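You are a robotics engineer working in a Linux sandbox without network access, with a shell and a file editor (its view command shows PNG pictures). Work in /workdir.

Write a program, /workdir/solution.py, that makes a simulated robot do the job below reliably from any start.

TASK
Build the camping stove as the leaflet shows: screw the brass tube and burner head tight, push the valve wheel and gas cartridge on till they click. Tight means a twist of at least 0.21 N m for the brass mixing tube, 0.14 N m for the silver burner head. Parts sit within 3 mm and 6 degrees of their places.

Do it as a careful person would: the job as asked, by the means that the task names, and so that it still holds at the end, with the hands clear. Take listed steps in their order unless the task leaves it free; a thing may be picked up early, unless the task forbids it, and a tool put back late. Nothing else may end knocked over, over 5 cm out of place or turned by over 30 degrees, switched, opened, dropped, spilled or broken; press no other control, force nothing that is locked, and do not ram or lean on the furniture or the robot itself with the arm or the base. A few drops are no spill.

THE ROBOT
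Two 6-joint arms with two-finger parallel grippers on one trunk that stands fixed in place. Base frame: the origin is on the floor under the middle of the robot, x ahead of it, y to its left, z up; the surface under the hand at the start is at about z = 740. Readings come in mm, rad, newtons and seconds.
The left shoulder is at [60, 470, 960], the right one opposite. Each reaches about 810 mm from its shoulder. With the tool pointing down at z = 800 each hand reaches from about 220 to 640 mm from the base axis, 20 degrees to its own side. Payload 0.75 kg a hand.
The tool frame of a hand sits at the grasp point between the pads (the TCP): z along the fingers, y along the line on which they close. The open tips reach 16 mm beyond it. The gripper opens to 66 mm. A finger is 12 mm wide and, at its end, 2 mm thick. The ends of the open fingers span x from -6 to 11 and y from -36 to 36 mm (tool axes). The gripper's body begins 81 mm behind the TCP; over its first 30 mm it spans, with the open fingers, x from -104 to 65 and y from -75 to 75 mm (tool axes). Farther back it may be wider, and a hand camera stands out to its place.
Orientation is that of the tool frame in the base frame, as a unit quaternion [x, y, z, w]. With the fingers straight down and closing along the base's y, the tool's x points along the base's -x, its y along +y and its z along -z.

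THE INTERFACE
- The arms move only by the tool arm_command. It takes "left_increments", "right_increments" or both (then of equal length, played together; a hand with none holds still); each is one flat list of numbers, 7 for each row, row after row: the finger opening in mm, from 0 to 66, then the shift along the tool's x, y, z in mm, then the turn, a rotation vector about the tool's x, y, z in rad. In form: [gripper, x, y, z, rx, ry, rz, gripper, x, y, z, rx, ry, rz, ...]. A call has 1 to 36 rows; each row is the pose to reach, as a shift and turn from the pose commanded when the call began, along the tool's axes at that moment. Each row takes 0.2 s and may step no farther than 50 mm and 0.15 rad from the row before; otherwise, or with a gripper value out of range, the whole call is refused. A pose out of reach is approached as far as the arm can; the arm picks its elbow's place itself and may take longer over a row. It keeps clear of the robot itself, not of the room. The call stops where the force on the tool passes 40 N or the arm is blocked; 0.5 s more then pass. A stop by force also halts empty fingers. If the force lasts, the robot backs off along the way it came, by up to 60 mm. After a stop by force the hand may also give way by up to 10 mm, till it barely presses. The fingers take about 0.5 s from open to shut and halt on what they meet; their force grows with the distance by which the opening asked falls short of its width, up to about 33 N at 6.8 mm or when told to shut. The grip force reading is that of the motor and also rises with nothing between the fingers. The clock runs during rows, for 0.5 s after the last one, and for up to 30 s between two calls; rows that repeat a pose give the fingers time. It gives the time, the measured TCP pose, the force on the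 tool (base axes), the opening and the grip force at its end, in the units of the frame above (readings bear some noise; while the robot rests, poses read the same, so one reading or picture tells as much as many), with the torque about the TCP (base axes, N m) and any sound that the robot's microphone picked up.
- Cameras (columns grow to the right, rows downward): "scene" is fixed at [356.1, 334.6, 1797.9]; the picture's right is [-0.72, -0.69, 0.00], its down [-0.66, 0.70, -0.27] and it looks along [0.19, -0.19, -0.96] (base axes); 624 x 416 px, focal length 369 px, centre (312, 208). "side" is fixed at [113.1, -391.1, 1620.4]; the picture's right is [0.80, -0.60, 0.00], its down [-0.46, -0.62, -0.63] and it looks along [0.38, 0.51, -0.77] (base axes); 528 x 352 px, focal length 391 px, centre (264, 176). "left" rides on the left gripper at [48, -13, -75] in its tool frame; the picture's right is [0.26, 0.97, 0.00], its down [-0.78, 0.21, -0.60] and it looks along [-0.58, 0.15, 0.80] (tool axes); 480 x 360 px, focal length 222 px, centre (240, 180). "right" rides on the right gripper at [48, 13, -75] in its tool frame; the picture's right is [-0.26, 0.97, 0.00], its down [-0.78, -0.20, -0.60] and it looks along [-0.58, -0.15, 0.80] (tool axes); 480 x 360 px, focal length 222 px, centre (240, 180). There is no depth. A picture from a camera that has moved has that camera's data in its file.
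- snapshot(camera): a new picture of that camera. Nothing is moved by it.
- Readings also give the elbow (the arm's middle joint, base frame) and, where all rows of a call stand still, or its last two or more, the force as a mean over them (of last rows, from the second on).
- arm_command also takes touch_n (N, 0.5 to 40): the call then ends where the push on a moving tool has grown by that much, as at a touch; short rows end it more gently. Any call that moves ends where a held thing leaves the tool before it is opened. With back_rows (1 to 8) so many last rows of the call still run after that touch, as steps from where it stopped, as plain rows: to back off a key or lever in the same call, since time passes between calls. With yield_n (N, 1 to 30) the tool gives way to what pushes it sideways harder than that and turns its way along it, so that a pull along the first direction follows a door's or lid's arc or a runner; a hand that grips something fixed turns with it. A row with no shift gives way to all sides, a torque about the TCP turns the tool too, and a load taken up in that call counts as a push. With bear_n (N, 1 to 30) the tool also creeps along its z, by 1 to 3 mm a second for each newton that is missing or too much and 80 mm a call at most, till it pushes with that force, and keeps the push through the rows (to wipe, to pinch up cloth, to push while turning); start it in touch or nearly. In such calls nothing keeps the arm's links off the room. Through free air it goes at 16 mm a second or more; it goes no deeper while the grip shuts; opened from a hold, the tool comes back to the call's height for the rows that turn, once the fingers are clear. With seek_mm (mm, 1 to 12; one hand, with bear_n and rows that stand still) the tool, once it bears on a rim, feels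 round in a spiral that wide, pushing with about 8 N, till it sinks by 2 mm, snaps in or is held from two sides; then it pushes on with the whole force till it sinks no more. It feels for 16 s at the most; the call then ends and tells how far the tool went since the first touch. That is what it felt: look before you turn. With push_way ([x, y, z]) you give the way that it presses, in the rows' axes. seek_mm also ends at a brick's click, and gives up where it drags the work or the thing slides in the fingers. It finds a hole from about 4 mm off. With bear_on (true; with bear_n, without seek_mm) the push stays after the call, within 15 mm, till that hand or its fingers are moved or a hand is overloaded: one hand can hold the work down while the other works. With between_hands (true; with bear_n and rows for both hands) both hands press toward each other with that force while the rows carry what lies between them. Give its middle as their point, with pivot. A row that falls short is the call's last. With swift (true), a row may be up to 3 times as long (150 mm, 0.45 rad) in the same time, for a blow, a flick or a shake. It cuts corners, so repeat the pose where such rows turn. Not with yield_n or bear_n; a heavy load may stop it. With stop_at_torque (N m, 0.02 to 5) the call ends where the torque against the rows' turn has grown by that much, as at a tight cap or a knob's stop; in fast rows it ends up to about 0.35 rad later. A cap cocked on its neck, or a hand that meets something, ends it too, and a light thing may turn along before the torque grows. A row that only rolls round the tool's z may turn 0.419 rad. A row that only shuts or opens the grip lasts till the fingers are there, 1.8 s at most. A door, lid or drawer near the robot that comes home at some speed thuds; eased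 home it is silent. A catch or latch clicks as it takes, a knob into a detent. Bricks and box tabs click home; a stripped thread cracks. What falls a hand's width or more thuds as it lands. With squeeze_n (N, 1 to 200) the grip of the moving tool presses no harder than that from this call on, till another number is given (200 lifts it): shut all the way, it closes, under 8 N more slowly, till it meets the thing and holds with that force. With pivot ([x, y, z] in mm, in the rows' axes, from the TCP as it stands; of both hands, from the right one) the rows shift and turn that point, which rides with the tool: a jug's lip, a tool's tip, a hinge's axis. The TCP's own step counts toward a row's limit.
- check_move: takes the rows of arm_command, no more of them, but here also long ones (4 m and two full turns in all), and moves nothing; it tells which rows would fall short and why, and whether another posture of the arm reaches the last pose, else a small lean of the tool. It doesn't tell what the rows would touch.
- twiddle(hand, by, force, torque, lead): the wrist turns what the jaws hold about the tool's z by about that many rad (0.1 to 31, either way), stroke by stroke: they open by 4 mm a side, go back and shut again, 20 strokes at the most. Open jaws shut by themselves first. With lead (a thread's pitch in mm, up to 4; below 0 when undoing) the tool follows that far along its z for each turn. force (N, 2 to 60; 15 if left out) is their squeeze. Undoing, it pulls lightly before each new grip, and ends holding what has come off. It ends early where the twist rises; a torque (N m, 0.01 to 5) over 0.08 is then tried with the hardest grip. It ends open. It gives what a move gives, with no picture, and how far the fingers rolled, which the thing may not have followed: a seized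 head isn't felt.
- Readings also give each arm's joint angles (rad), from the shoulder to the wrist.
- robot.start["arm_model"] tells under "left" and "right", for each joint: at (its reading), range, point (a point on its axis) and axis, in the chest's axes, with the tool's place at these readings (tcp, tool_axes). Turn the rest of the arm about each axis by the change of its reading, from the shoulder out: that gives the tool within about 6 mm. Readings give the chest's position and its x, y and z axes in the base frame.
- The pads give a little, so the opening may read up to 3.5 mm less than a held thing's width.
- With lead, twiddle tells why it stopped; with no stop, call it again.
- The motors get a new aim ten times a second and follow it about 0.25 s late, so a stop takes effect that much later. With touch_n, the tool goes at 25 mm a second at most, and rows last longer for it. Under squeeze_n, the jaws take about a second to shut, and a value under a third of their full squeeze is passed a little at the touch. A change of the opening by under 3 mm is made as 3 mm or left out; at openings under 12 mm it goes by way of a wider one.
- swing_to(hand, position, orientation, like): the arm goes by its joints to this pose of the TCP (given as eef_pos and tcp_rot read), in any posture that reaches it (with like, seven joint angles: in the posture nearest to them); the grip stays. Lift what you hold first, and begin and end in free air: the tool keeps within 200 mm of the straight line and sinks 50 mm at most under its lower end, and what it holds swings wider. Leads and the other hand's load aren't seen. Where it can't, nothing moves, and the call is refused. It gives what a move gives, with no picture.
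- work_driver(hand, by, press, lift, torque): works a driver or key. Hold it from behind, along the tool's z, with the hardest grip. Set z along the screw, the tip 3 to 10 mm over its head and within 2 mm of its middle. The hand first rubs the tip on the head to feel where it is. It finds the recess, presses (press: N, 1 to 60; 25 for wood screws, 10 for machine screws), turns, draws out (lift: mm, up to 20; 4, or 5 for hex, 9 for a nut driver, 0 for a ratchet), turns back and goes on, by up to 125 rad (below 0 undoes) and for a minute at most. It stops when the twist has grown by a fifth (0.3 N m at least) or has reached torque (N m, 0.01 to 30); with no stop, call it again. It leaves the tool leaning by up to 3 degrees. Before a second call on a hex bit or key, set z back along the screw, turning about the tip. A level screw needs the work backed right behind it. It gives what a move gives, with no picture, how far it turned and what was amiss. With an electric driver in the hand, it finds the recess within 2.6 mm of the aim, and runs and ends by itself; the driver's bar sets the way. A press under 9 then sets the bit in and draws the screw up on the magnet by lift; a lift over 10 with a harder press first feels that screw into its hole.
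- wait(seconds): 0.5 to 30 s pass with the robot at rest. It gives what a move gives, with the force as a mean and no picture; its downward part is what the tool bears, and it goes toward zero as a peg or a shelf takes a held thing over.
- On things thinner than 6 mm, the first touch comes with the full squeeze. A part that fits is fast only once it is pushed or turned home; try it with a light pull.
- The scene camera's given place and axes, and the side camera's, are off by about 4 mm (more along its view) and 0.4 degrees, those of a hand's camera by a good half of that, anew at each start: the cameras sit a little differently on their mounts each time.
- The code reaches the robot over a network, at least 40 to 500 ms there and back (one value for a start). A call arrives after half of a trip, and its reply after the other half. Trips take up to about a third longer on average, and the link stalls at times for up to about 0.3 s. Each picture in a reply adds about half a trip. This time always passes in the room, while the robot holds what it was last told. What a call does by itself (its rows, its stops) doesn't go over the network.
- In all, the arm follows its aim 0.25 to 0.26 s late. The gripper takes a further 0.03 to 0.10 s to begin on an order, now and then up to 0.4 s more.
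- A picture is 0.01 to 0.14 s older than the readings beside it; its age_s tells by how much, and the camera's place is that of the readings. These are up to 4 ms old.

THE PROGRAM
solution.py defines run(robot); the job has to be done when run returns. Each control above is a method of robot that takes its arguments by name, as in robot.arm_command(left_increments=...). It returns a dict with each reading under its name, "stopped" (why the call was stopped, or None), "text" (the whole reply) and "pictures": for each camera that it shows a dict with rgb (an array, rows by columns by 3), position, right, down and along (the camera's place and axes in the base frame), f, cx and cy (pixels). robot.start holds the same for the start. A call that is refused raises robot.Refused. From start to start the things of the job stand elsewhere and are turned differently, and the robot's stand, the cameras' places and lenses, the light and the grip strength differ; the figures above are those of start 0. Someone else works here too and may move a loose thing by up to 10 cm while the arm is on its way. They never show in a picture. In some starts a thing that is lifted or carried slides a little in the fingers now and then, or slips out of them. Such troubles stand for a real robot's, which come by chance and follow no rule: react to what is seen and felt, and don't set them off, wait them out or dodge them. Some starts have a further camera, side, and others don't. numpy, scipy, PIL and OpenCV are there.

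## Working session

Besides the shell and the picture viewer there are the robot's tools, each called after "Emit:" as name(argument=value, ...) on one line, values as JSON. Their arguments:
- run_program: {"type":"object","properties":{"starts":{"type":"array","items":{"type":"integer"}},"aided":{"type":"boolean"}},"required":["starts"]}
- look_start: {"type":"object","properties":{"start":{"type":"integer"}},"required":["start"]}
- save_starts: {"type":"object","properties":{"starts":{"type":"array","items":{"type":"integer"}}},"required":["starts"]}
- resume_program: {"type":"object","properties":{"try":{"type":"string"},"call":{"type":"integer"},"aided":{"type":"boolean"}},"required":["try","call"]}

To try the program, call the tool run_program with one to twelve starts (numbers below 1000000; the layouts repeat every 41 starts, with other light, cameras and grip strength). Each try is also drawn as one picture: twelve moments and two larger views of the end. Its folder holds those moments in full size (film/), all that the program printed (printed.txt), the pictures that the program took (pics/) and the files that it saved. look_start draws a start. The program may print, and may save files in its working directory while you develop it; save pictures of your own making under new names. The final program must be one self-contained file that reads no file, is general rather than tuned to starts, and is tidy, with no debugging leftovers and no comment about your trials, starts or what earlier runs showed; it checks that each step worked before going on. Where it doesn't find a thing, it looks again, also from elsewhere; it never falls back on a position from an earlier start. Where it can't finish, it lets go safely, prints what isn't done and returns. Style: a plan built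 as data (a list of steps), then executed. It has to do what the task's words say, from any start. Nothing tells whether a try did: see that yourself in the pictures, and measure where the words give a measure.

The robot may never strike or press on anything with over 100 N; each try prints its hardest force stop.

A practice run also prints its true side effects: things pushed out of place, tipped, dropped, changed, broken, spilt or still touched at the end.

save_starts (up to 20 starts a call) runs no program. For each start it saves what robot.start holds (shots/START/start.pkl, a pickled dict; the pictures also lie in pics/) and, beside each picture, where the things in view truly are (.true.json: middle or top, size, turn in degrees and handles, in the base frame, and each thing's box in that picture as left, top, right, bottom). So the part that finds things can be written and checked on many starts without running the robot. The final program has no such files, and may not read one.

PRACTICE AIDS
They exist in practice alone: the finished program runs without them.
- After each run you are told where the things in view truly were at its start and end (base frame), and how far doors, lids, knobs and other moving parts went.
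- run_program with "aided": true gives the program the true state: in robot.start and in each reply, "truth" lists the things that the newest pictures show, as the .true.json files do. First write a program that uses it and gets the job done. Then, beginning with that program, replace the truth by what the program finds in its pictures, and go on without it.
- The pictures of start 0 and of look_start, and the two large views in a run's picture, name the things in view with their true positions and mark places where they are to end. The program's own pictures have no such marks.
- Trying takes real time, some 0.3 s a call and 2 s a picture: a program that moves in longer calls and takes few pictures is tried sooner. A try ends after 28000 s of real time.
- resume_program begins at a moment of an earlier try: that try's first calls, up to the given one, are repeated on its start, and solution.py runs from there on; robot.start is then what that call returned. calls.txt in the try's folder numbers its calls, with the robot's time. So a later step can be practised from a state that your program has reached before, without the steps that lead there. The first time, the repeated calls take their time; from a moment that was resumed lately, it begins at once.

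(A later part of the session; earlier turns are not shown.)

View /workdir/v/a.png

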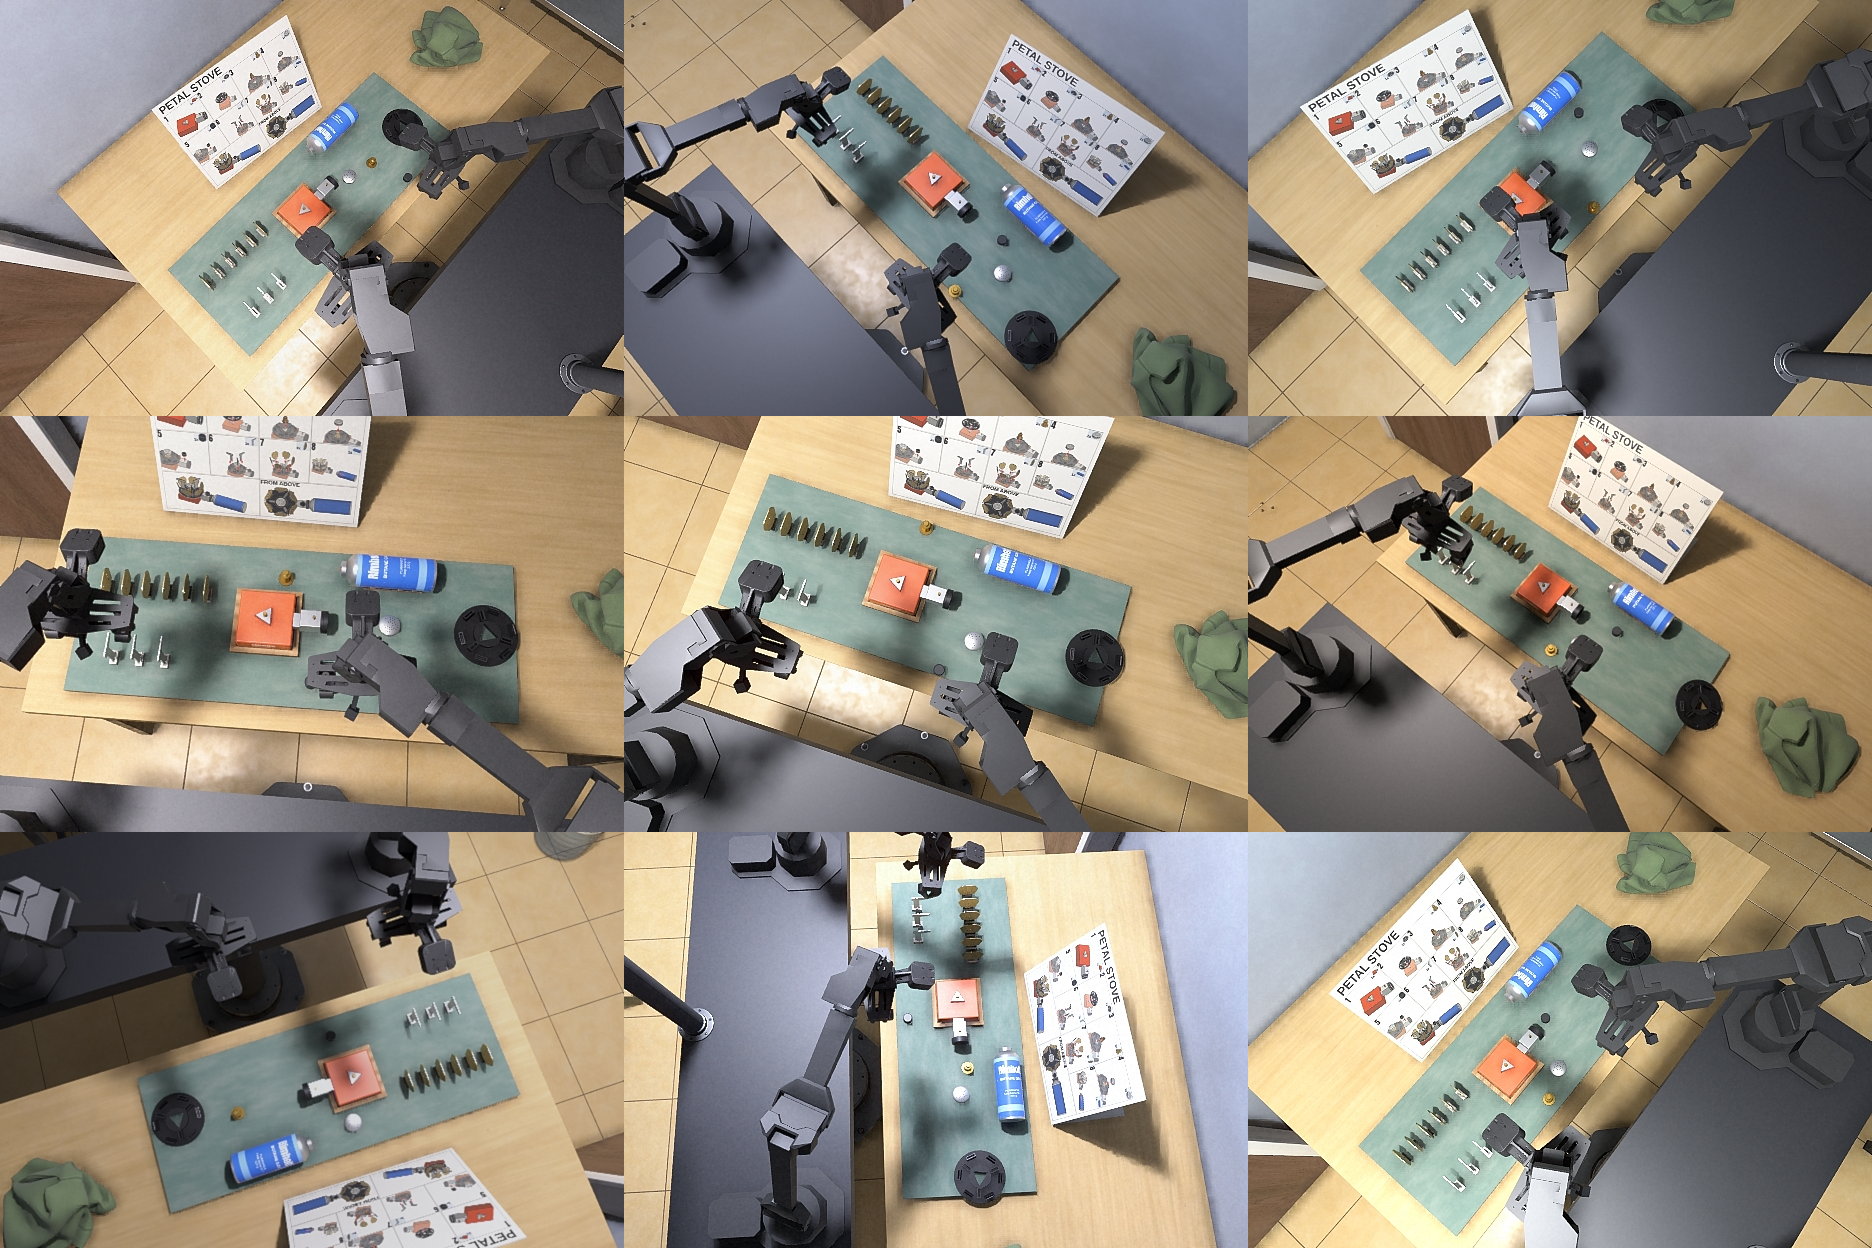

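```bash
cd /workdir; python3 -c "
from PIL import Image
a=Image.open('shots/4/pics/000_scene.png').crop((120,0,480,300)).resize((1440,1200),Image.LANCZOS); a.save('v/a.png')
ims=[Image.open(f'shots/{s}/pics/000_side.png') for s in range(9)]
W=Image.new('RGB',(528*3,352*3))
for i,im in enumerate(ims): W.paste(im,((i%3)*528,(i//3)*352))
W.save('v/b.png')
"; python3 - <<'E'
import pickle
for s in range(0,40):
    d=pickle.load(open(f'/workdir/shots/{s}/start.pkl','rb'))
    print(s,[(c,p['position'].round().tolist(),p['f'],p['rgb'].shape[:2]) for c,p in d['pictures'].items() if c in('scene','side')], d['pictures']['left']['f'],d['pictures']['right']['f'])
E
```

```text
0 [('scene', [356.0, 335.0, 1798.0], 369.2, (416, 624)), ('side', [113.0, -391.0, 1620.0], 391.1, (352, 528))] 221.8 221.8
1 [('scene', [205.0, -167.0, 2170.0], 571.5, (416, 624)), ('side', [9.0, -859.0, 2244.0], 483.6, (352, 528))] 221.8 221.8
2 [('scene', [202.0, 311.0, 2141.0], 571.5, (416, 624)), ('side', [343.0, 825.0, 1414.0], 414.7, (352, 528))] 221.8 221.8
3 [('scene', [170.0, -10.0, 1835.0], 559.8, (416, 624)), ('side', [971.0, -758.0, 1846.0], 456.4, (352, 528))] 221.8 221.8
4 [('scene', [332.0, -12.0, 1863.0], 500.3, (416, 624)), ('side', [75.0, 1076.0, 1576.0], 483.6, (352, 528))] 221.8 221.8
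5 [('scene', [198.0, -126.0, 1829.0], 423.1, (416, 624)), ('side', [1000.0, -379.0, 1629.0], 349.6, (352, 528))] 221.8 221.8
6 [('scene', [643.0, 63.0, 1850.0], 448.2, (416, 624)), ('side', [169.0, -346.0, 1672.0], 361.5, (352, 528))] 221.8 221.8
7 [('scene', [373.0, -460.0, 2178.0], 558.0, (416, 624)), ('side', [42.0, -1095.0, 1640.0], 483.6, (352, 528))] 221.8 221.8
8 [('scene', [258.0, 96.0, 1838.0], 424.5, (416, 624)), ('side', [251.0, -847.0, 1494.0], 363.4, (352, 528))] 221.8 221.8
9 [('scene', [301.0, -302.0, 1802.0], 354.2, (416, 624)), ('side', [307.0, 751.0, 1447.0], 378.7, (352, 528))] 221.8 221.8
10 [('scene', [882.0, 43.0, 2134.0], 571.5, (416, 624)), ('side', [200.0, 410.0, 1716.0], 355.3, (352, 528))] 221.8 221.8
11 [('scene', [530.0, -17.0, 1893.0], 526.7, (416, 624)), ('side', [124.0, -693.0, 1542.0], 376.9, (352, 528))] 221.8 221.8
12 [('scene', [495.0, 78.0, 1825.0], 429.2, (416, 624)), ('side', [204.0, 846.0, 1453.0], 440.0, (352, 528))] 221.8 221.8
13 [('scene', [277.0, -150.0, 1800.0], 381.6, (416, 624)), ('side', [-228.0, -701.0, 2214.0], 483.6, (352, 528))] 221.8 221.8
14 [('scene', [582.0, 68.0, 1841.0], 418.3, (416, 624)), ('side', [272.0, -694.0, 1494.0], 346.7, (352, 528))] 221.8 221.8
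15 [('scene', [338.0, -165.0, 2204.0], 558.9, (416, 624)), ('side', [317.0, -735.0, 1428.0], 365.9, (352, 528))] 221.8 221.8
16 [('scene', [151.0, 100.0, 1826.0], 458.6, (416, 624)), ('side', [648.0, 539.0, 1582.0], 328.5, (352, 528))] 221.8 221.8
17 [('scene', [110.0, 165.0, 1827.0], 464.5, (416, 624)), ('side', [599.0, -763.0, 1414.0], 345.1, (352, 528))] 221.8 221.8
18 [('scene', [434.0, 352.0, 2163.0], 530.0, (416, 624)), ('side', [94.0, 1026.0, 1646.0], 483.6, (352, 528))] 221.8 221.8
19 [('scene', [177.0, 213.0, 1791.0], 498.2, (416, 624)), ('side', [349.0, 683.0, 1452.0], 367.8, (352, 528))] 221.8 221.8
20 [('scene', [396.0, 210.0, 2166.0], 500.0, (416, 624)), ('side', [117.0, 716.0, 1402.0], 483.6, (352, 528))] 221.8 221.8
21 [('scene', [290.0, -223.0, 1827.0], 405.2, (416, 624)), ('side', [1012.0, 658.0, 1443.0], 414.4, (352, 528))] 221.8 221.8
22 [('scene', [855.0, -96.0, 2157.0], 571.5, (416, 624)), ('side', [111.0, 759.0, 1453.0], 429.6, (352, 528))] 221.8 221.8
23 [('scene', [124.0, 422.0, 2161.0], 571.5, (416, 624)), ('side', [141.0, -741.0, 1915.0], 483.6, (352, 528))] 221.8 221.8
24 [('scene', [415.0, -57.0, 1862.0], 355.0, (416, 624)), ('side', [288.0, 1486.0, 1789.0], 483.6, (352, 528))] 221.8 221.8
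25 [('scene', [743.0, 25.0, 2124.0], 571.5, (416, 624)), ('side', [172.0, -843.0, 1377.0], 412.5, (352, 528))] 221.8 221.8
26 [('scene', [140.0, 331.0, 1822.0], 419.2, (416, 624)), ('side', [47.0, 831.0, 1426.0], 468.6, (352, 528))] 221.8 221.8
27 [('scene', [498.0, -368.0, 1860.0], 367.2, (416, 624)), ('side', [166.0, -809.0, 1556.0], 376.3, (352, 528))] 221.8 221.8
28 [('scene', [445.0, 179.0, 2230.0], 521.1, (416, 624)), ('side', [3.0, -433.0, 1694.0], 455.8, (352, 528))] 221.8 221.8
29 [('scene', [662.0, 181.0, 1824.0], 418.0, (416, 624)), ('side', [196.0, 876.0, 1386.0], 430.1, (352, 528))] 221.8 221.8
30 [('scene', [159.0, 159.0, 1826.0], 402.3, (416, 624)), ('side', [912.0, 506.0, 1487.0], 389.2, (352, 528))] 221.8 221.8
31 [('scene', [712.0, -42.0, 2164.0], 571.5, (416, 624)), ('side', [205.0, 728.0, 1388.0], 434.7, (352, 528))] 221.8 221.8
32 [('scene', [766.0, 171.0, 1801.0], 475.0, (416, 624)), ('side', [119.0, 1066.0, 1616.0], 483.6, (352, 528))] 221.8 221.8
33 [('scene', [308.0, -152.0, 1846.0], 382.9, (416, 624)), ('side', [286.0, 763.0, 1465.0], 398.5, (352, 528))] 221.8 221.8
34 [('scene', [162.0, -388.0, 2121.0], 560.0, (416, 624)), ('side', [378.0, -749.0, 1412.0], 359.4, (352, 528))] 221.8 221.8
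35 [('scene', [482.0, -23.0, 1846.0], 399.1, (416, 624)), ('side', [-56.0, 1157.0, 2115.0], 483.6, (352, 528))] 221.8 221.8
36 [('scene', [386.0, 379.0, 1815.0], 375.3, (416, 624)), ('side', [358.0, 852.0, 1440.0], 425.4, (352, 528))] 221.8 221.8
37 [('scene', [738.0, 214.0, 2169.0], 571.5, (416, 624)), ('side', [1.0, -580.0, 1564.0], 426.0, (352, 528))] 221.8 221.8
38 [('scene', [-9.0, -236.0, 2120.0], 571.5, (416, 624)), ('side', [116.0, 1432.0, 1829.0], 483.6, (352, 528))] 221.8 221.8
39 [('scene', [161.0, -64.0, 1955.0], 571.5, (416, 624)), ('side', [226.0, 748.0, 1794.0], 473.6, (352, 528))] 221.8 221.8
```

View /workdir/v/a.png

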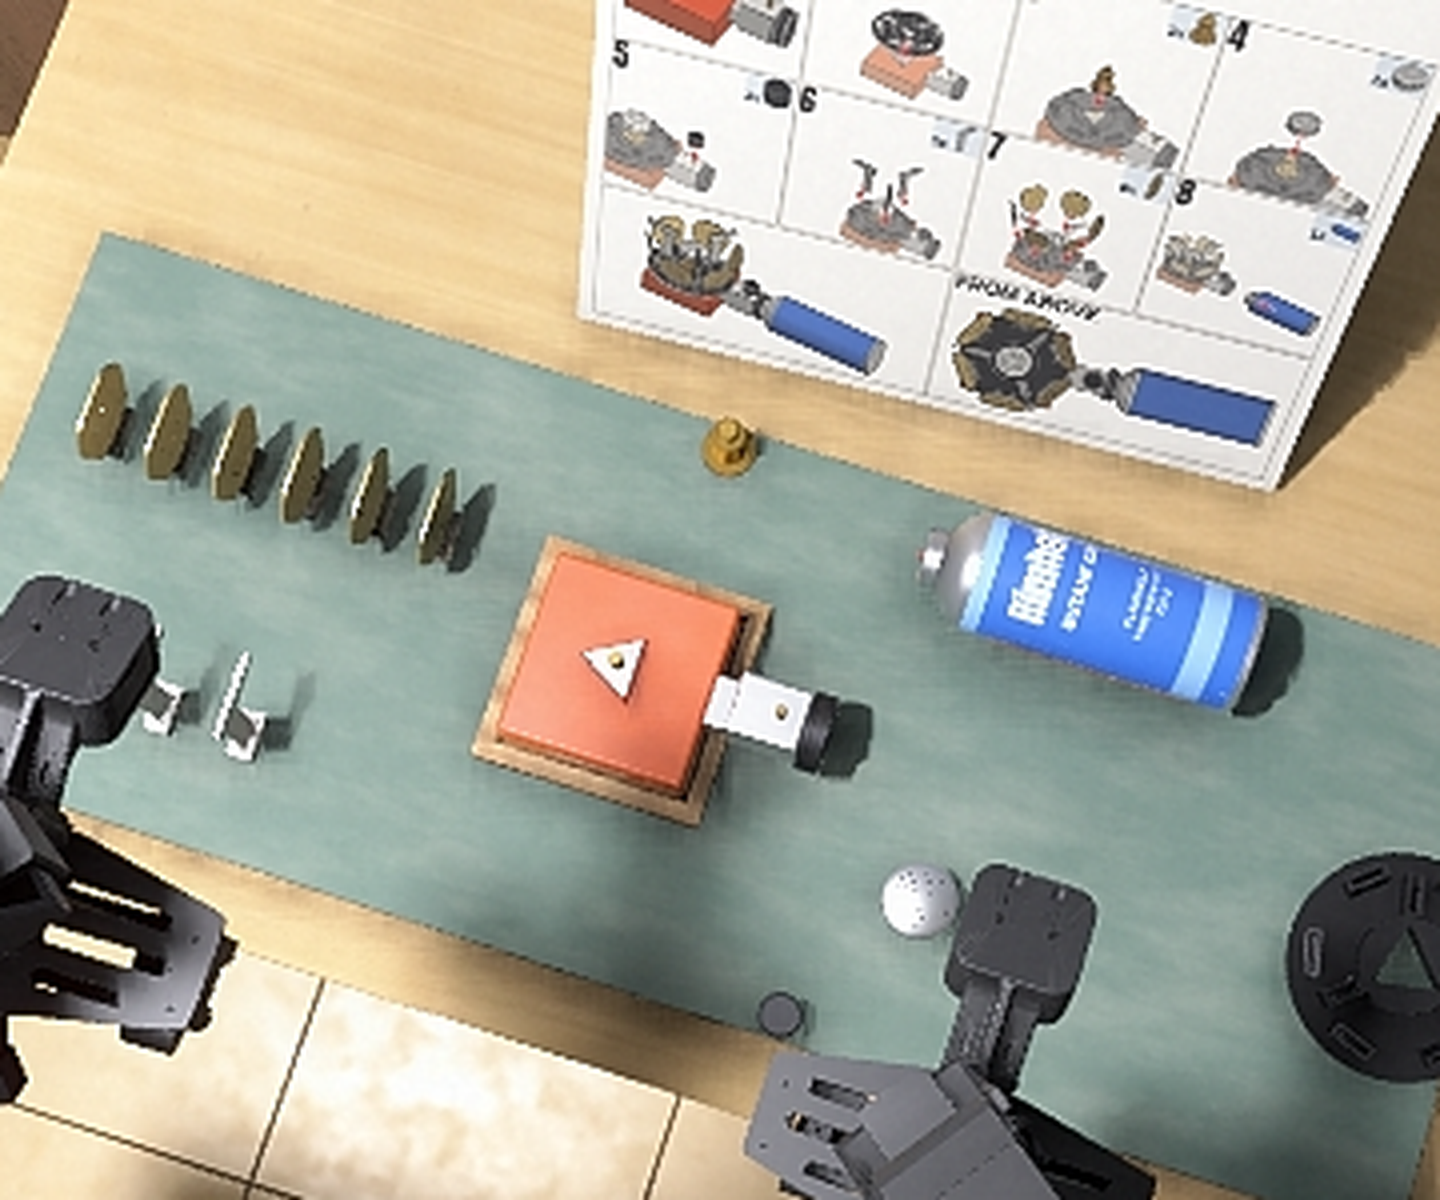

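View /workdir/v/b.png

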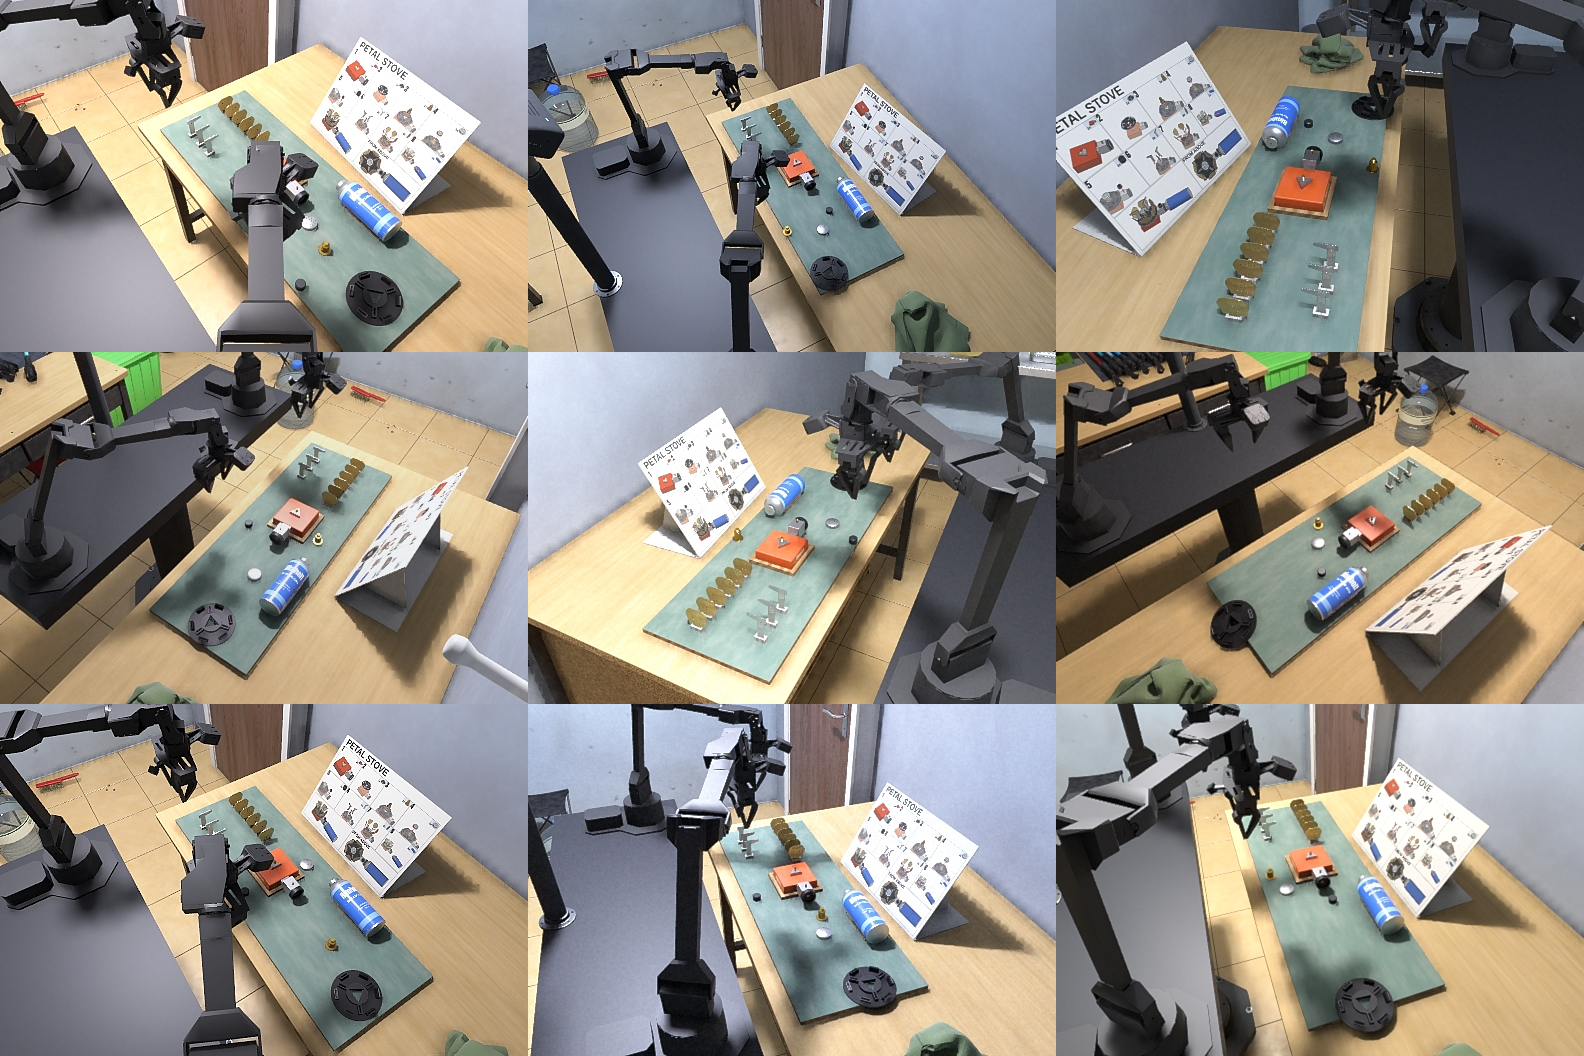

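```bash
cd /workdir; cat > solution.py <<'E'
import numpy as np, pickle
from scipy.spatial.transform import Rotation as Rot
DOWN=np.diag([-1.,1.,-1.])
def rz(a): return Rot.from_rotvec([0,0,a]).as_matrix()
def ry(a): return Rot.from_rotvec([0,a,0]).as_matrix()
def rx(a): return Rot.from_rotvec([a,0,0]).as_matrix()
LOG=[]
class Arm:
    def __init__(s,robot,side):
        s.r=robot; s.side=side; s.last=robot.start
        s.p,s.R=s.read(); s.g=66
    def read(s):
        return np.array(s.last[s.side+'_eef_pos']),Rot.from_quat(s.last[s.side+'_tcp_rot']).as_matrix()
    def go(s,p,R,g=None,step=40,**kw):
        g=s.g if g is None else g
        d=s.R.T@(np.array(p,float)-s.p); w=Rot.from_matrix(s.R.T@R).as_rotvec()
        n=int(max(1,np.ceil(np.linalg.norm(d)/step),np.ceil(np.linalg.norm(w)/0.14)))
        rows=[]
        for i in range(1,n+1): rows+=[g,*(d*i/n),*(w*i/n)]
        rows+=rows[-7:]
        s.last=s.r.arm_command(**{s.side+'_increments':[float(x) for x in rows]},**kw)
        s.p,s.R,s.g=np.array(p,float),R,g
        q,Q=s.read()
        print(s.side,np.round(p),'err',np.round(q-s.p,1),np.round(np.degrees(Rot.from_matrix(Q@R.T).as_rotvec()),1),s.last['stopped'],list(s.last['pictures']))
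        return s.last
    def snap(s,tag,cam=None):
        o=s.r.snapshot(camera=cam or s.side); LOG.append((tag,o)); return o
def run(robot):
    T={}
    for t in robot.start['truth']: T.setdefault(t['name'].split()[-1],[]).append(np.array(t['centre']))
    print(robot.start['truth'][:2])
    L,R=Arm(robot,'left'),Arm(robot,'right')
    b=T['body'][0]
    o=R.go([330,-300,1000],DOWN)
    print(o['text'])
    print(robot.check_move(left_increments=[66,-300,0,0,0,0,0])['text'])
    for y in (180,60,-60):
        for (x,z,t) in((150,930,0.5),(200,1000,0.5)):
            L.go([b[0]+x,b[1]+y,z],ry(-t)@DOWN)
            o=L.snap('leaf')
    print(o['text'])
    L.go([b[0]-30,b[1]+20,900],DOWN); L.snap('body')
    L.go([b[0]-30,b[1]+20,850],DOWN); L.snap('body')
    L.snap('s','scene');L.snap('s','side')
    pickle.dump(LOG,open('log.pkl','wb'))
E
```

```text
(no output)
```

Emit:
run_program(starts=[15], aided=true)

```text
start 15: the program ran to its end; ended at 21 s after 20 calls; force stops 0; side effects: none; picture: runs/003_start15/film.png
truly, at the start (base frame, mm): black slotted dish middle [431.0, -276.0, 763.0], turned -152.0 degrees; steel pot arm middle [324.0, 439.0, 789.0], turned 0.0 degrees; steel pot arm middle [324.0, 389.0, 789.0], turned 0.0 degrees; steel pot arm middle [324.0, 339.0, 789.0], turned 0.0 degrees; gold wind petal middle [458.0, 474.0, 784.0], turned 0.0 degrees; gold wind petal middle [458.0, 434.0, 784.0], turned 0.0 degrees; gold wind petal middle [458.0, 394.0, 784.0], turned 0.0 degrees; gold wind petal middle [458.0, 354.0, 784.0], turned 0.0 degrees; gold wind petal middle [458.0, 314.0, 784.0], turned 0.0 degrees; gold wind petal middle [458.0, 274.0, 784.0], turned 0.0 degrees; brass mixing tube middle [352.0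, -150.0, 772.0], turned -23.0 degrees; silver burner head middle [319.0, 68.0, 762.0], turned 174.0 degrees; black valve wheel middle [431.0, -70.0, 763.0], turned 19.0 degrees; blue gas cartridge middle [523.0, -83.0, 787.0], turned -180.0 degrees; stove board middle [408.0, 90.0, 753.0], turned -90.0 degrees; orange stove body middle [408.0, 116.0, 786.0], turned -90.0 degrees
truly, at the end (base frame, mm): black slotted dish middle [431.0, -276.0, 763.0], turned -152.0 degrees; steel pot arm middle [324.0, 439.0, 789.0], turned 0.0 degrees; steel pot arm middle [324.0, 389.0, 789.0], turned 0.0 degrees; steel pot arm middle [324.0, 339.0, 789.0], turned 0.0 degrees; gold wind petal middle [458.0, 474.0, 784.0], turned 0.0 degrees; gold wind petal middle [458.0, 434.0, 784.0], turned 0.0 degrees; gold wind petal middle [458.0, 394.0, 784.0], turned 0.0 degrees; gold wind petal middle [458.0, 354.0, 784.0], turned 0.0 degrees; gold wind petal middle [458.0, 314.0, 784.0], turned 0.0 degrees; gold wind petal middle [458.0, 274.0, 784.0], turned 0.0 degrees; brass mixing tube middle [352.0, -150.0, 772.0], turned -23.0 degrees; silver burner head middle [319.0, 68.0, 762.0], turned 174.0 degrees; black valve wheel middle [431.0, -70.0, 763.0], turned 19.0 degrees; blue gas cartridge middle [523.0, -83.0, 787.0], turned -180.0 degrees; orange stove body middle [408.0, 116.0, 786.0], turned -90.0 degrees; stove board middle [408.0, 90.0, 753.0], turned -90.0 degrees
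[{'name': 'black slotted dish', 'centre': [431.0, -276.0, 763.0], 'size': [128.0, 128.0, 16.0], 'yaw': -152.0, 'tilt': 0, 'foot_top_z': [755.0, 771.0]}, {'name': 'steel pot arm', 'centre': [324.0, 439.0, 789.0], 'size': [47.0, 3.0, 68.0], 'yaw': 0.0, 'tilt': 2, 'foot_top_z': [755.0, 823.0]}]
right [ 330 -300 1000] err [ 0.3  0.6 -0.9] [ 0.   0.3 -0.1] None []
time_s: 2.3
left_eef_pos: [369.7, 339.3, 1064.9]
left_tcp_rot: [0.001, 1.0, 0.003, -0.008]
left_wrist_force: [1.4, -1.4, 2.0]
left_moment: [0.16, 0.23, 0.05]
left_finger_gap: 66.0
left_gripper_force: 0.0
left_joint angles: [0.398, -0.066, 0.0, 1.632, 0.002, 1.592, 0.396]
left_elbow: [96.1, 454.9, 1262.9]
right_eef_pos: [330.3, -299.4, 999.1]
right_tcp_rot: [0.001, 1.0, 0.0, -0.003]
right_wrist_force: [8.7, 5.9, 2.9]
right_moment: [-0.24, 0.2, -0.01]
right_finger_gap: 66.0
right_gripper_force: 0.0
right_joint angles: [0.56, -0.105, 0.0, 1.895, 0.005, 1.356, 0.56]
right_elbow: [84.1, -454.9, 1265.1]
right joints allow a turn about the tool's z of: [2.443, -3.491]
chest position: [0.0, -0.1, 960.0]
chest axes: [[1.0, 0.0, 0.0], [0.0, 1.0, 0.0], [0.0, 0.0, 1.0]]
left hand would fall short: row 1 (row 1: the arm is stretched; short by 106.0 mm and 0.0 rad; no clear posture reaches the last pose from here)
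left [558. 296. 930.] err [-1.7  1.5 -0.2] [0.2 0.4 0.1] None []
left [ 608.  296. 1000.] err [-1.8 -0.7 -1.1] [ 0.1  0.2 -0.2] None []
left [558. 176. 930.] err [-2.  -1.3  0.3] [ 0.3  0.2 -0.3] None []
left [ 608.  176. 1000.] err [-1.1 -0.5 -0.6] [ 0.4  0.2 -0.1] None []
left [558.  56. 930.] err [-1.2 -2.8 -0.1] [ 0.5  0.2 -0.5] None []
left [ 608.   56. 1000.] err [-40.   -2.5 -51.3] [-0.2 -0.9 -0.1] None []
taken
left [378. 136. 900.] err [-39.8   1.6 -65.1] [1.1 0.2 0. ] None []
left [378. 136. 850.] err [-37.5  -1.4 -53.9] [ 0.  -0.6 -0.1] None []
```

```bash
cd /workdir; ls -R runs/003_start15; cat runs/003_start15/calls.txt; ls . pics
```

```text
runs/003_start15:
calls.txt
film
film.png
log.pkl
pics
printed.txt
solution.py

runs/003_start15/film:
00_0s.png
01_0s.png
02_5s.png
03_5s.png
04_11s.png
05_11s.png
06_18s.png
07_18s.png
08_20s.png
09_20s.png
10_21s.png
11_21s.png

runs/003_start15/pics:
000_left.json
000_left.png
000_right.json
000_right.png
000_scene.json
000_scene.png
000_side.json
000_side.png
004_left.json
004_left.png
007_left.json
007_left.png
009_left.json
009_left.png
012_left.json
012_left.png
014_left.json
014_left.png
016_left.json
016_left.png
019_left.json
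019_left.png
021_left.json
021_left.png
022_scene.json
022_scene.png
023_side.json
023_side.png
1 2.3 s arm_command
2 2.5 s check_move
3 4.7 s arm_command
4 5.0 s snapshot
5 6.8 s arm_command
6 7.0 s snapshot
7 8.9 s arm_command
8 9.2 s snapshot
9 11.0 s arm_command
10 11.2 s snapshot
11 13.2 s arm_command
12 13.4 s snapshot
13 14.8 s arm_command
14 15.1 s snapshot
15 17.9 s arm_command
16 18.2 s snapshot
17 19.7 s arm_command
18 20.0 s snapshot
19 20.4 s snapshot
20 20.8 s snapshot
.:
pics
runs
shots
solution.py
start0
summ.py
v

pics:
```

View /workdir/runs/003_start15/film.png

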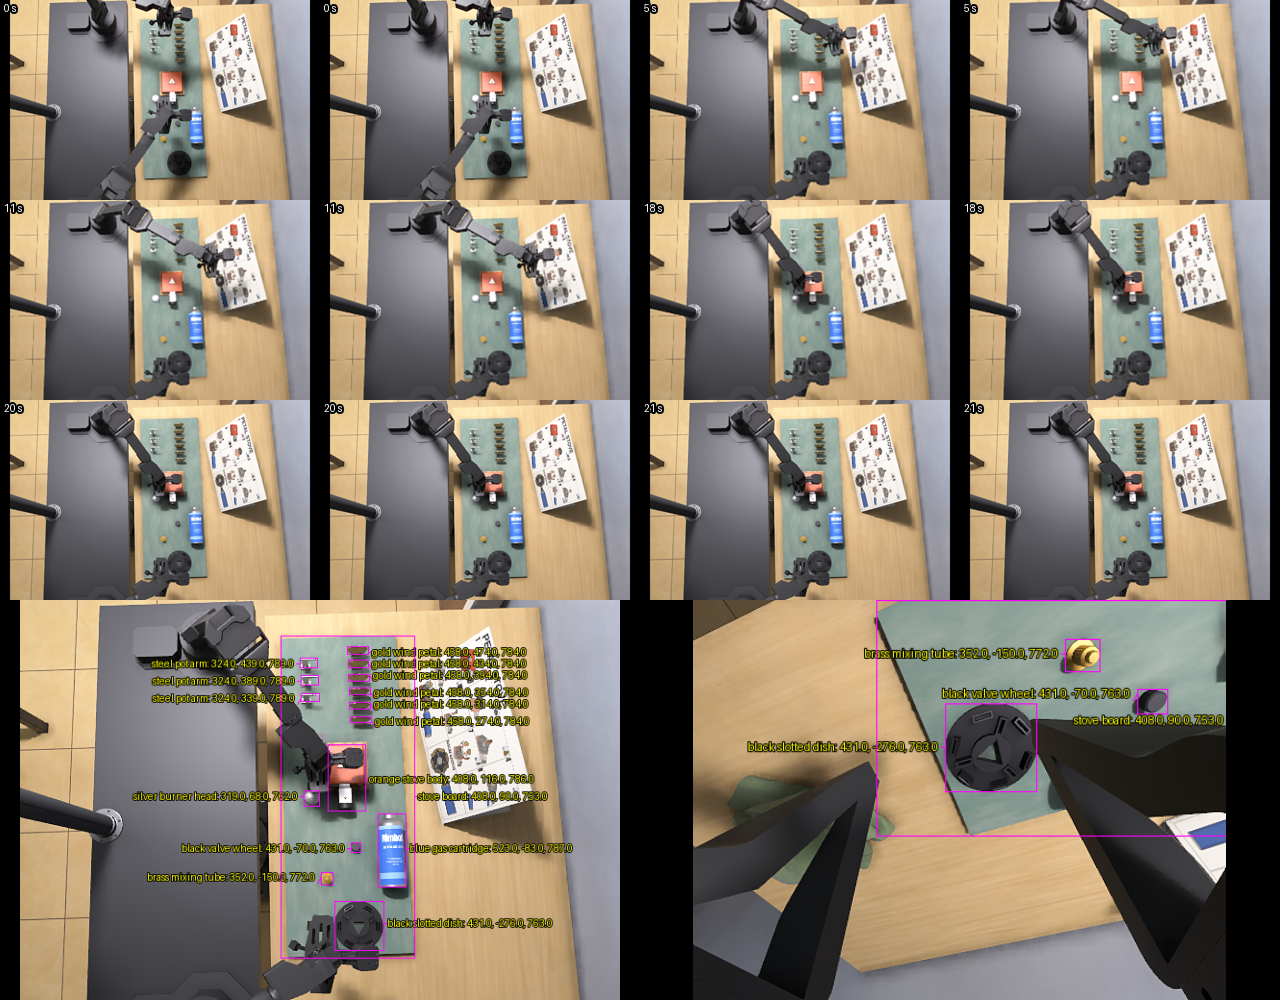

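```bash
cd /workdir; cat > mont.py <<'E'
import sys
from PIL import Image, ImageDraw
def mont(files,out,cols=3,scale=1.0,rot=0,crop=None):
    ims=[]
    for f in files:
        im=Image.open(f).convert('RGB')
        if crop: im=im.crop(crop)
        if rot: im=im.rotate(rot,expand=True)
        im=im.resize((int(im.width*scale),int(im.height*scale)),Image.LANCZOS)
        ImageDraw.Draw(im).text((3,3),f.split('/')[-1],fill=(255,0,255))
        ims.append(im)
    w=max(i.width for i in ims);h=max(i.height for i in ims)
    W=Image.new('RGB',(w*min(cols,len(ims)),h*((len(ims)+cols-1)//cols)))
    for i,im in enumerate(ims): W.paste(im,((i%cols)*w,(i//cols)*h))
    W.save(out)
if __name__=='__main__':
    import argparse
    a=argparse.ArgumentParser();a.add_argument('f',nargs='+');a.add_argument('-o',default='v/a.png');a.add_argument('-c',type=int,default=3);a.add_argument('-s',type=float,default=1);a.add_argument('-r',type=int,default=0);a.add_argument('--crop',type=int,nargs=4)
    a=a.parse_args();mont(a.f,a.o,a.c,a.s,a.r,a.crop)
E
python3 mont.py runs/003_start15/pics/0{04,07,09,12,14,16,19,21}_left.png -r 180 -c 3 -s 1.2
```

```text
(no output)
```

View /workdir/v/a.png

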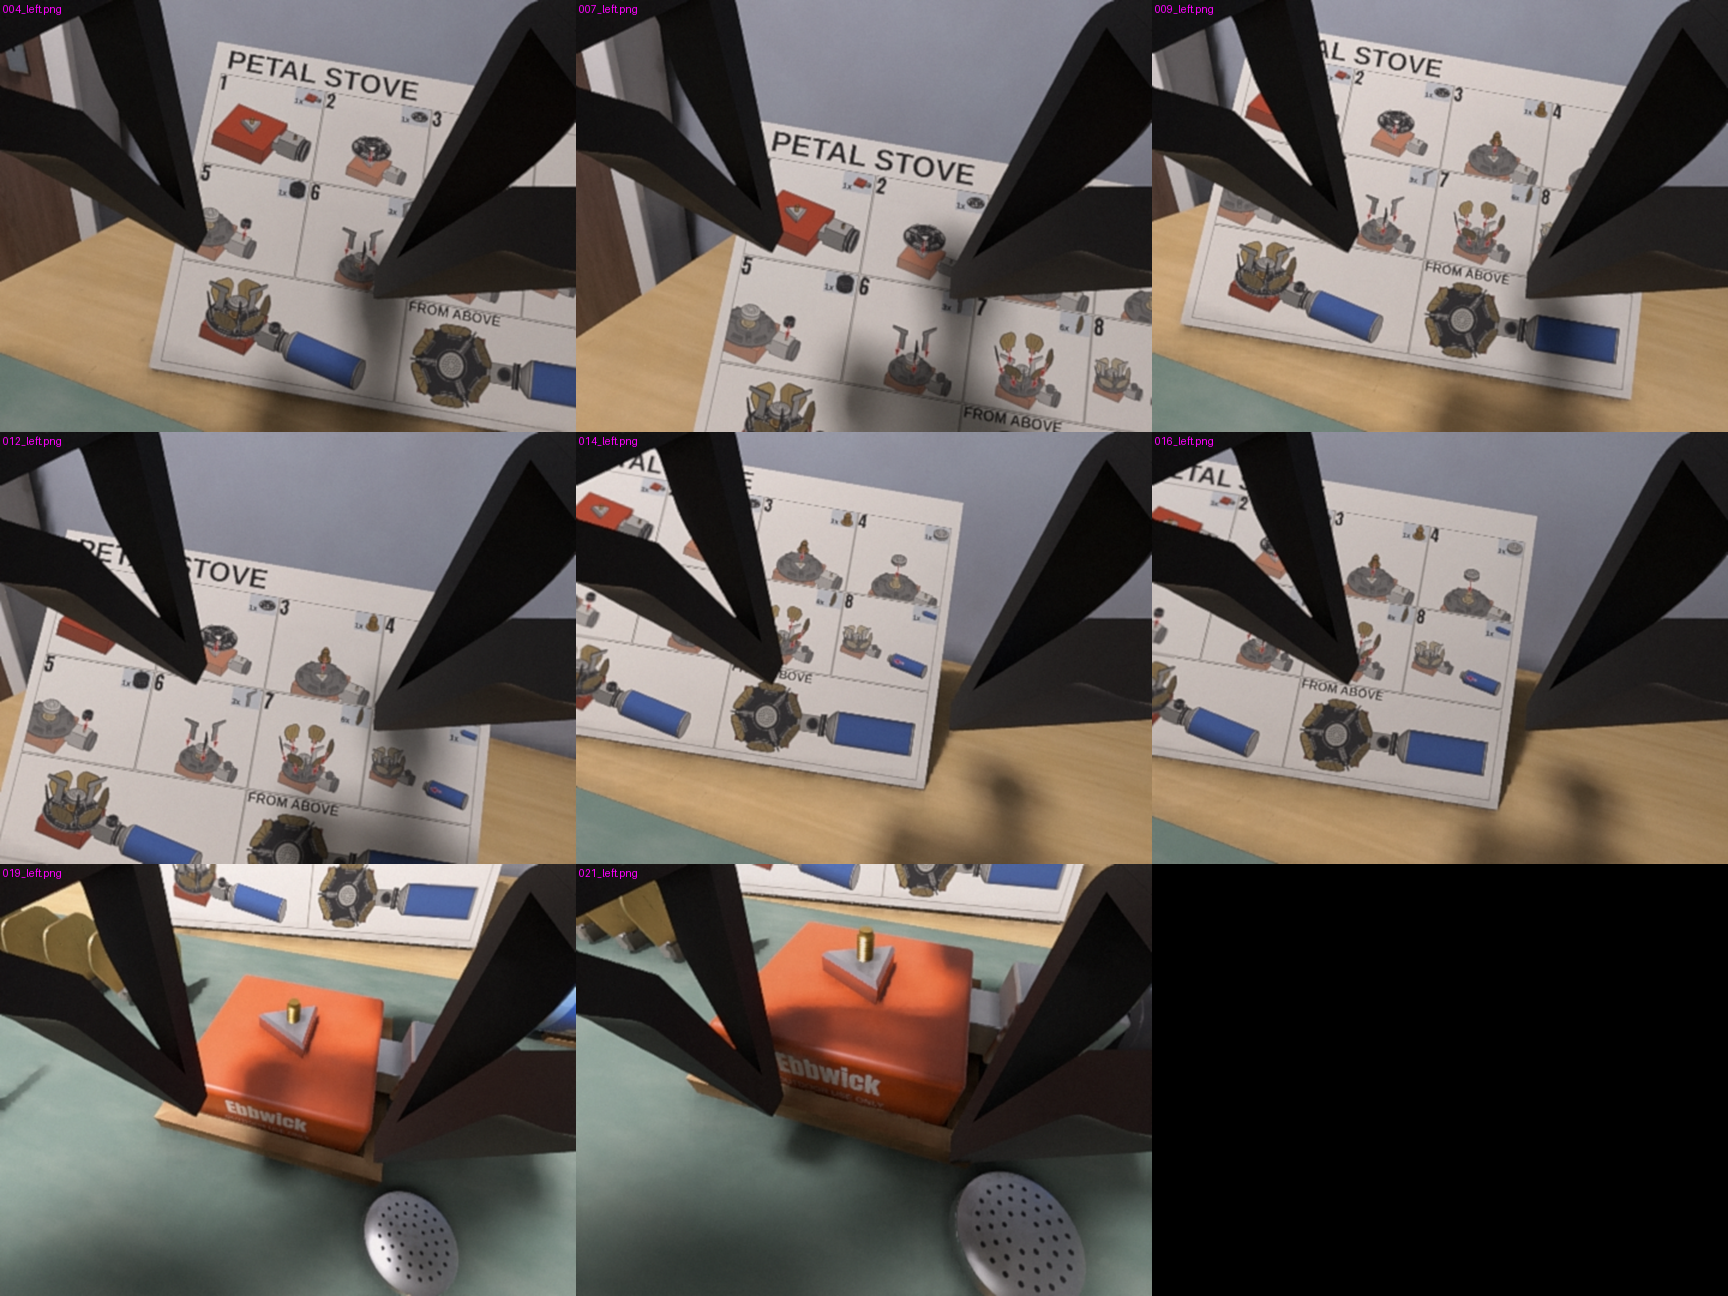

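```bash
cd /workdir; mkdir -p src; cat > src/explib.py <<'E'
import numpy as np, pickle, time
from scipy.spatial.transform import Rotation as Rot
DOWN=np.diag([-1.,1.,-1.])
def rot(v): return Rot.from_rotvec(v).as_matrix()
def rz(a): return rot([0,0,a])
def ry(a): return rot([0,a,0])
def rx(a): return rot([a,0,0])
def unit(v): v=np.array(v,float); return v/np.linalg.norm(v)
SH={'left':np.array([60.,470,960]),'right':np.array([60.,-470,960])}
CAM={'left':np.array([48.,-13,-75]),'right':np.array([48.,13,-75])}
LOG=[]
def reach(side,p,R): return np.linalg.norm(np.array(p)-199.7*R[:,2]-SH[side])
class Arm:
    def __init__(s,robot,side):
        s.r=robot; s.side=side; s.last=robot.start
        s.p,s.R=s.read(); s.g=float(round(s.last[side+'_finger_gap']))
    def read(s):
        return np.array(s.last[s.side+'_eef_pos']),Rot.from_quat(s.last[s.side+'_tcp_rot']).as_matrix()
    def go(s,p,R,g=None,step=40,quiet=False,hold=1,**kw):
        g=s.g if g is None else g
        if reach(s.side,p,R)>602: print('out of reach',s.side,np.round(p),reach(s.side,p,R)); return None
        d=s.R.T@(np.array(p,float)-s.p); w=Rot.from_matrix(s.R.T@R).as_rotvec()
        n=int(max(1,np.ceil(np.linalg.norm(d)/step),np.ceil(np.linalg.norm(w)/0.14)))
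        rows=[]
        for i in range(1,n+1): rows+=[g,*(d*i/n),*(w*i/n)]
        rows+=rows[-7:]*hold
        s.last=s.r.arm_command(**{s.side+'_increments':[float(x) for x in rows]},**kw)
        s.p,s.R,s.g=np.array(p,float),R,g
        q,Q=s.read()
        e=np.degrees(Rot.from_matrix(Q@R.T).as_rotvec())
        if not quiet: print(s.side,np.round(p),'err',np.round(q-s.p,1),np.round(e,1),s.last['stopped'],'F',s.last[s.side+'_wrist_force'],'gap',s.last[s.side+'_finger_gap'])
        if s.last['stopped'] or np.linalg.norm(q-s.p)>12 or np.linalg.norm(e)>3:
            print('RESYNC',[l for l in s.last['text'].split('\n') if not l.startswith(('left_','right_','chest','time'))]); s.p,s.R=q,Q
        return s.last
    def snap(s,tag,cam=None):
        o=s.r.snapshot(camera=cam or s.side); LOG.append((tag,s.side,dict(s.last),o)); return o
def things(robot):
    T={}
    for t in robot.start['truth']: T.setdefault(t['name'].split()[-1],[]).append(np.array(t['centre']))
    return T
def save(): pickle.dump(LOG,open('log.pkl','wb'))
E
cat > src/e2.py <<'E'
def run(robot):
    T=things(robot)
    L,R=Arm(robot,'left'),Arm(robot,'right')
    b=T['body'][0]+[0,33.5,0]
    d=T['dish'][0]
    def view(A,tag,P,yaw,tilt,dist,off=0.0):
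        # camera looks at P; off moves P toward the top of the picture
        Rm=rz(yaw)@ry(tilt)@DOWN
        s=1 if A.side=='left' else -1
        ax=unit(np.array([-0.58,0.15*s,0.80])-off*np.array([-0.78,0.21*s,-0.6]))
        p=np.array(P)-Rm@(CAM[A.side]+dist*ax)
        if p[2]<800: print('low',tag,p); return
        if A.go(p,Rm) is not None: A.snap(tag)
    R.go([d[0]-30,d[1],950],DOWN)
    for yaw in (0,1.2,2.4,-1.2):
        view(R,'dish',d,yaw,0.0,135,0.5)
    R.go([d[0]-30,d[1],900],DOWN)
    view(R,'dish',d,0,0.35,135,0.3)
    view(R,'dish',d,0,-0.4,150,0.3)
    for n in('tube','wheel'):
        P=T[n][0]
        R.go(P+[-30,0,130],rz(.8)@DOWN)
        view(R,n,P,0.8,0,120,0.5)
        view(R,n,P,0.8,-0.6,130,0.3)
    R.go([380,-150,930],rz(1.2)@ry(-.5)@DOWN)
    view(R,'socket',b+[0,-121,0],1.57,-0.6,130,0.2)
    view(R,'socket',b+[0,-121,0],1.57,-0.8,150,0.3)
    R.go([350,-300,1000],DOWN)
    L.go(b+[-30,0,200],DOWN)
    for yaw in (0,-1.2,-2.4,1.2):
        view(L,'body',b+[0,0,10],yaw,0,150,0.4)
    L.go(b+[-30,0,150],DOWN)
    view(L,'stem',b+[0,-90,25],0,0,130,0.3)
    view(L,'stem',b+[0,-90,25],0,-0.5,130,0.3)
    view(L,'head',T['head'][0],0,0,125,0.5)
    L.go(b+[0,-30,150],rz(-1.2)@DOWN)
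    view(L,'nose',T['cartridge'][0]+[0,93,0],-1.2,-0.5,150,0.3)
    L.go(b+[0,30,150],DOWN)
    P=T['petal'][-1]
    view(L,'petal',P,0,0,160,0.4)
    view(L,'petal',P,1.4,-0.3,160,0.4)
    L.go(b+[0,130,150],DOWN)
    P=T['arm'][-1]
    view(L,'arm',P,0,0,165,0.4)
    view(L,'arm',P,1.57,-0.3,160,0.4)
    L.go(P+[0,0,150],DOWN)
    P=T['arm'][0]
    view(L,'arm',P,-1.57,0,170,0.4)
    P=T['petal'][0]
    L.go(P+[0,60,150],rz(-1.57)@DOWN)
    view(L,'petal',P,-1.57,-0.3,150,0.3)
    view(L,'petal',P,-1.57,-0.6,130,0.3)
    L.go(P+[0,60,150],rz(-1.57)@DOWN)
    save()
E
cat src/explib.py src/e2.py > solution.py
```

```text
(no output)
```

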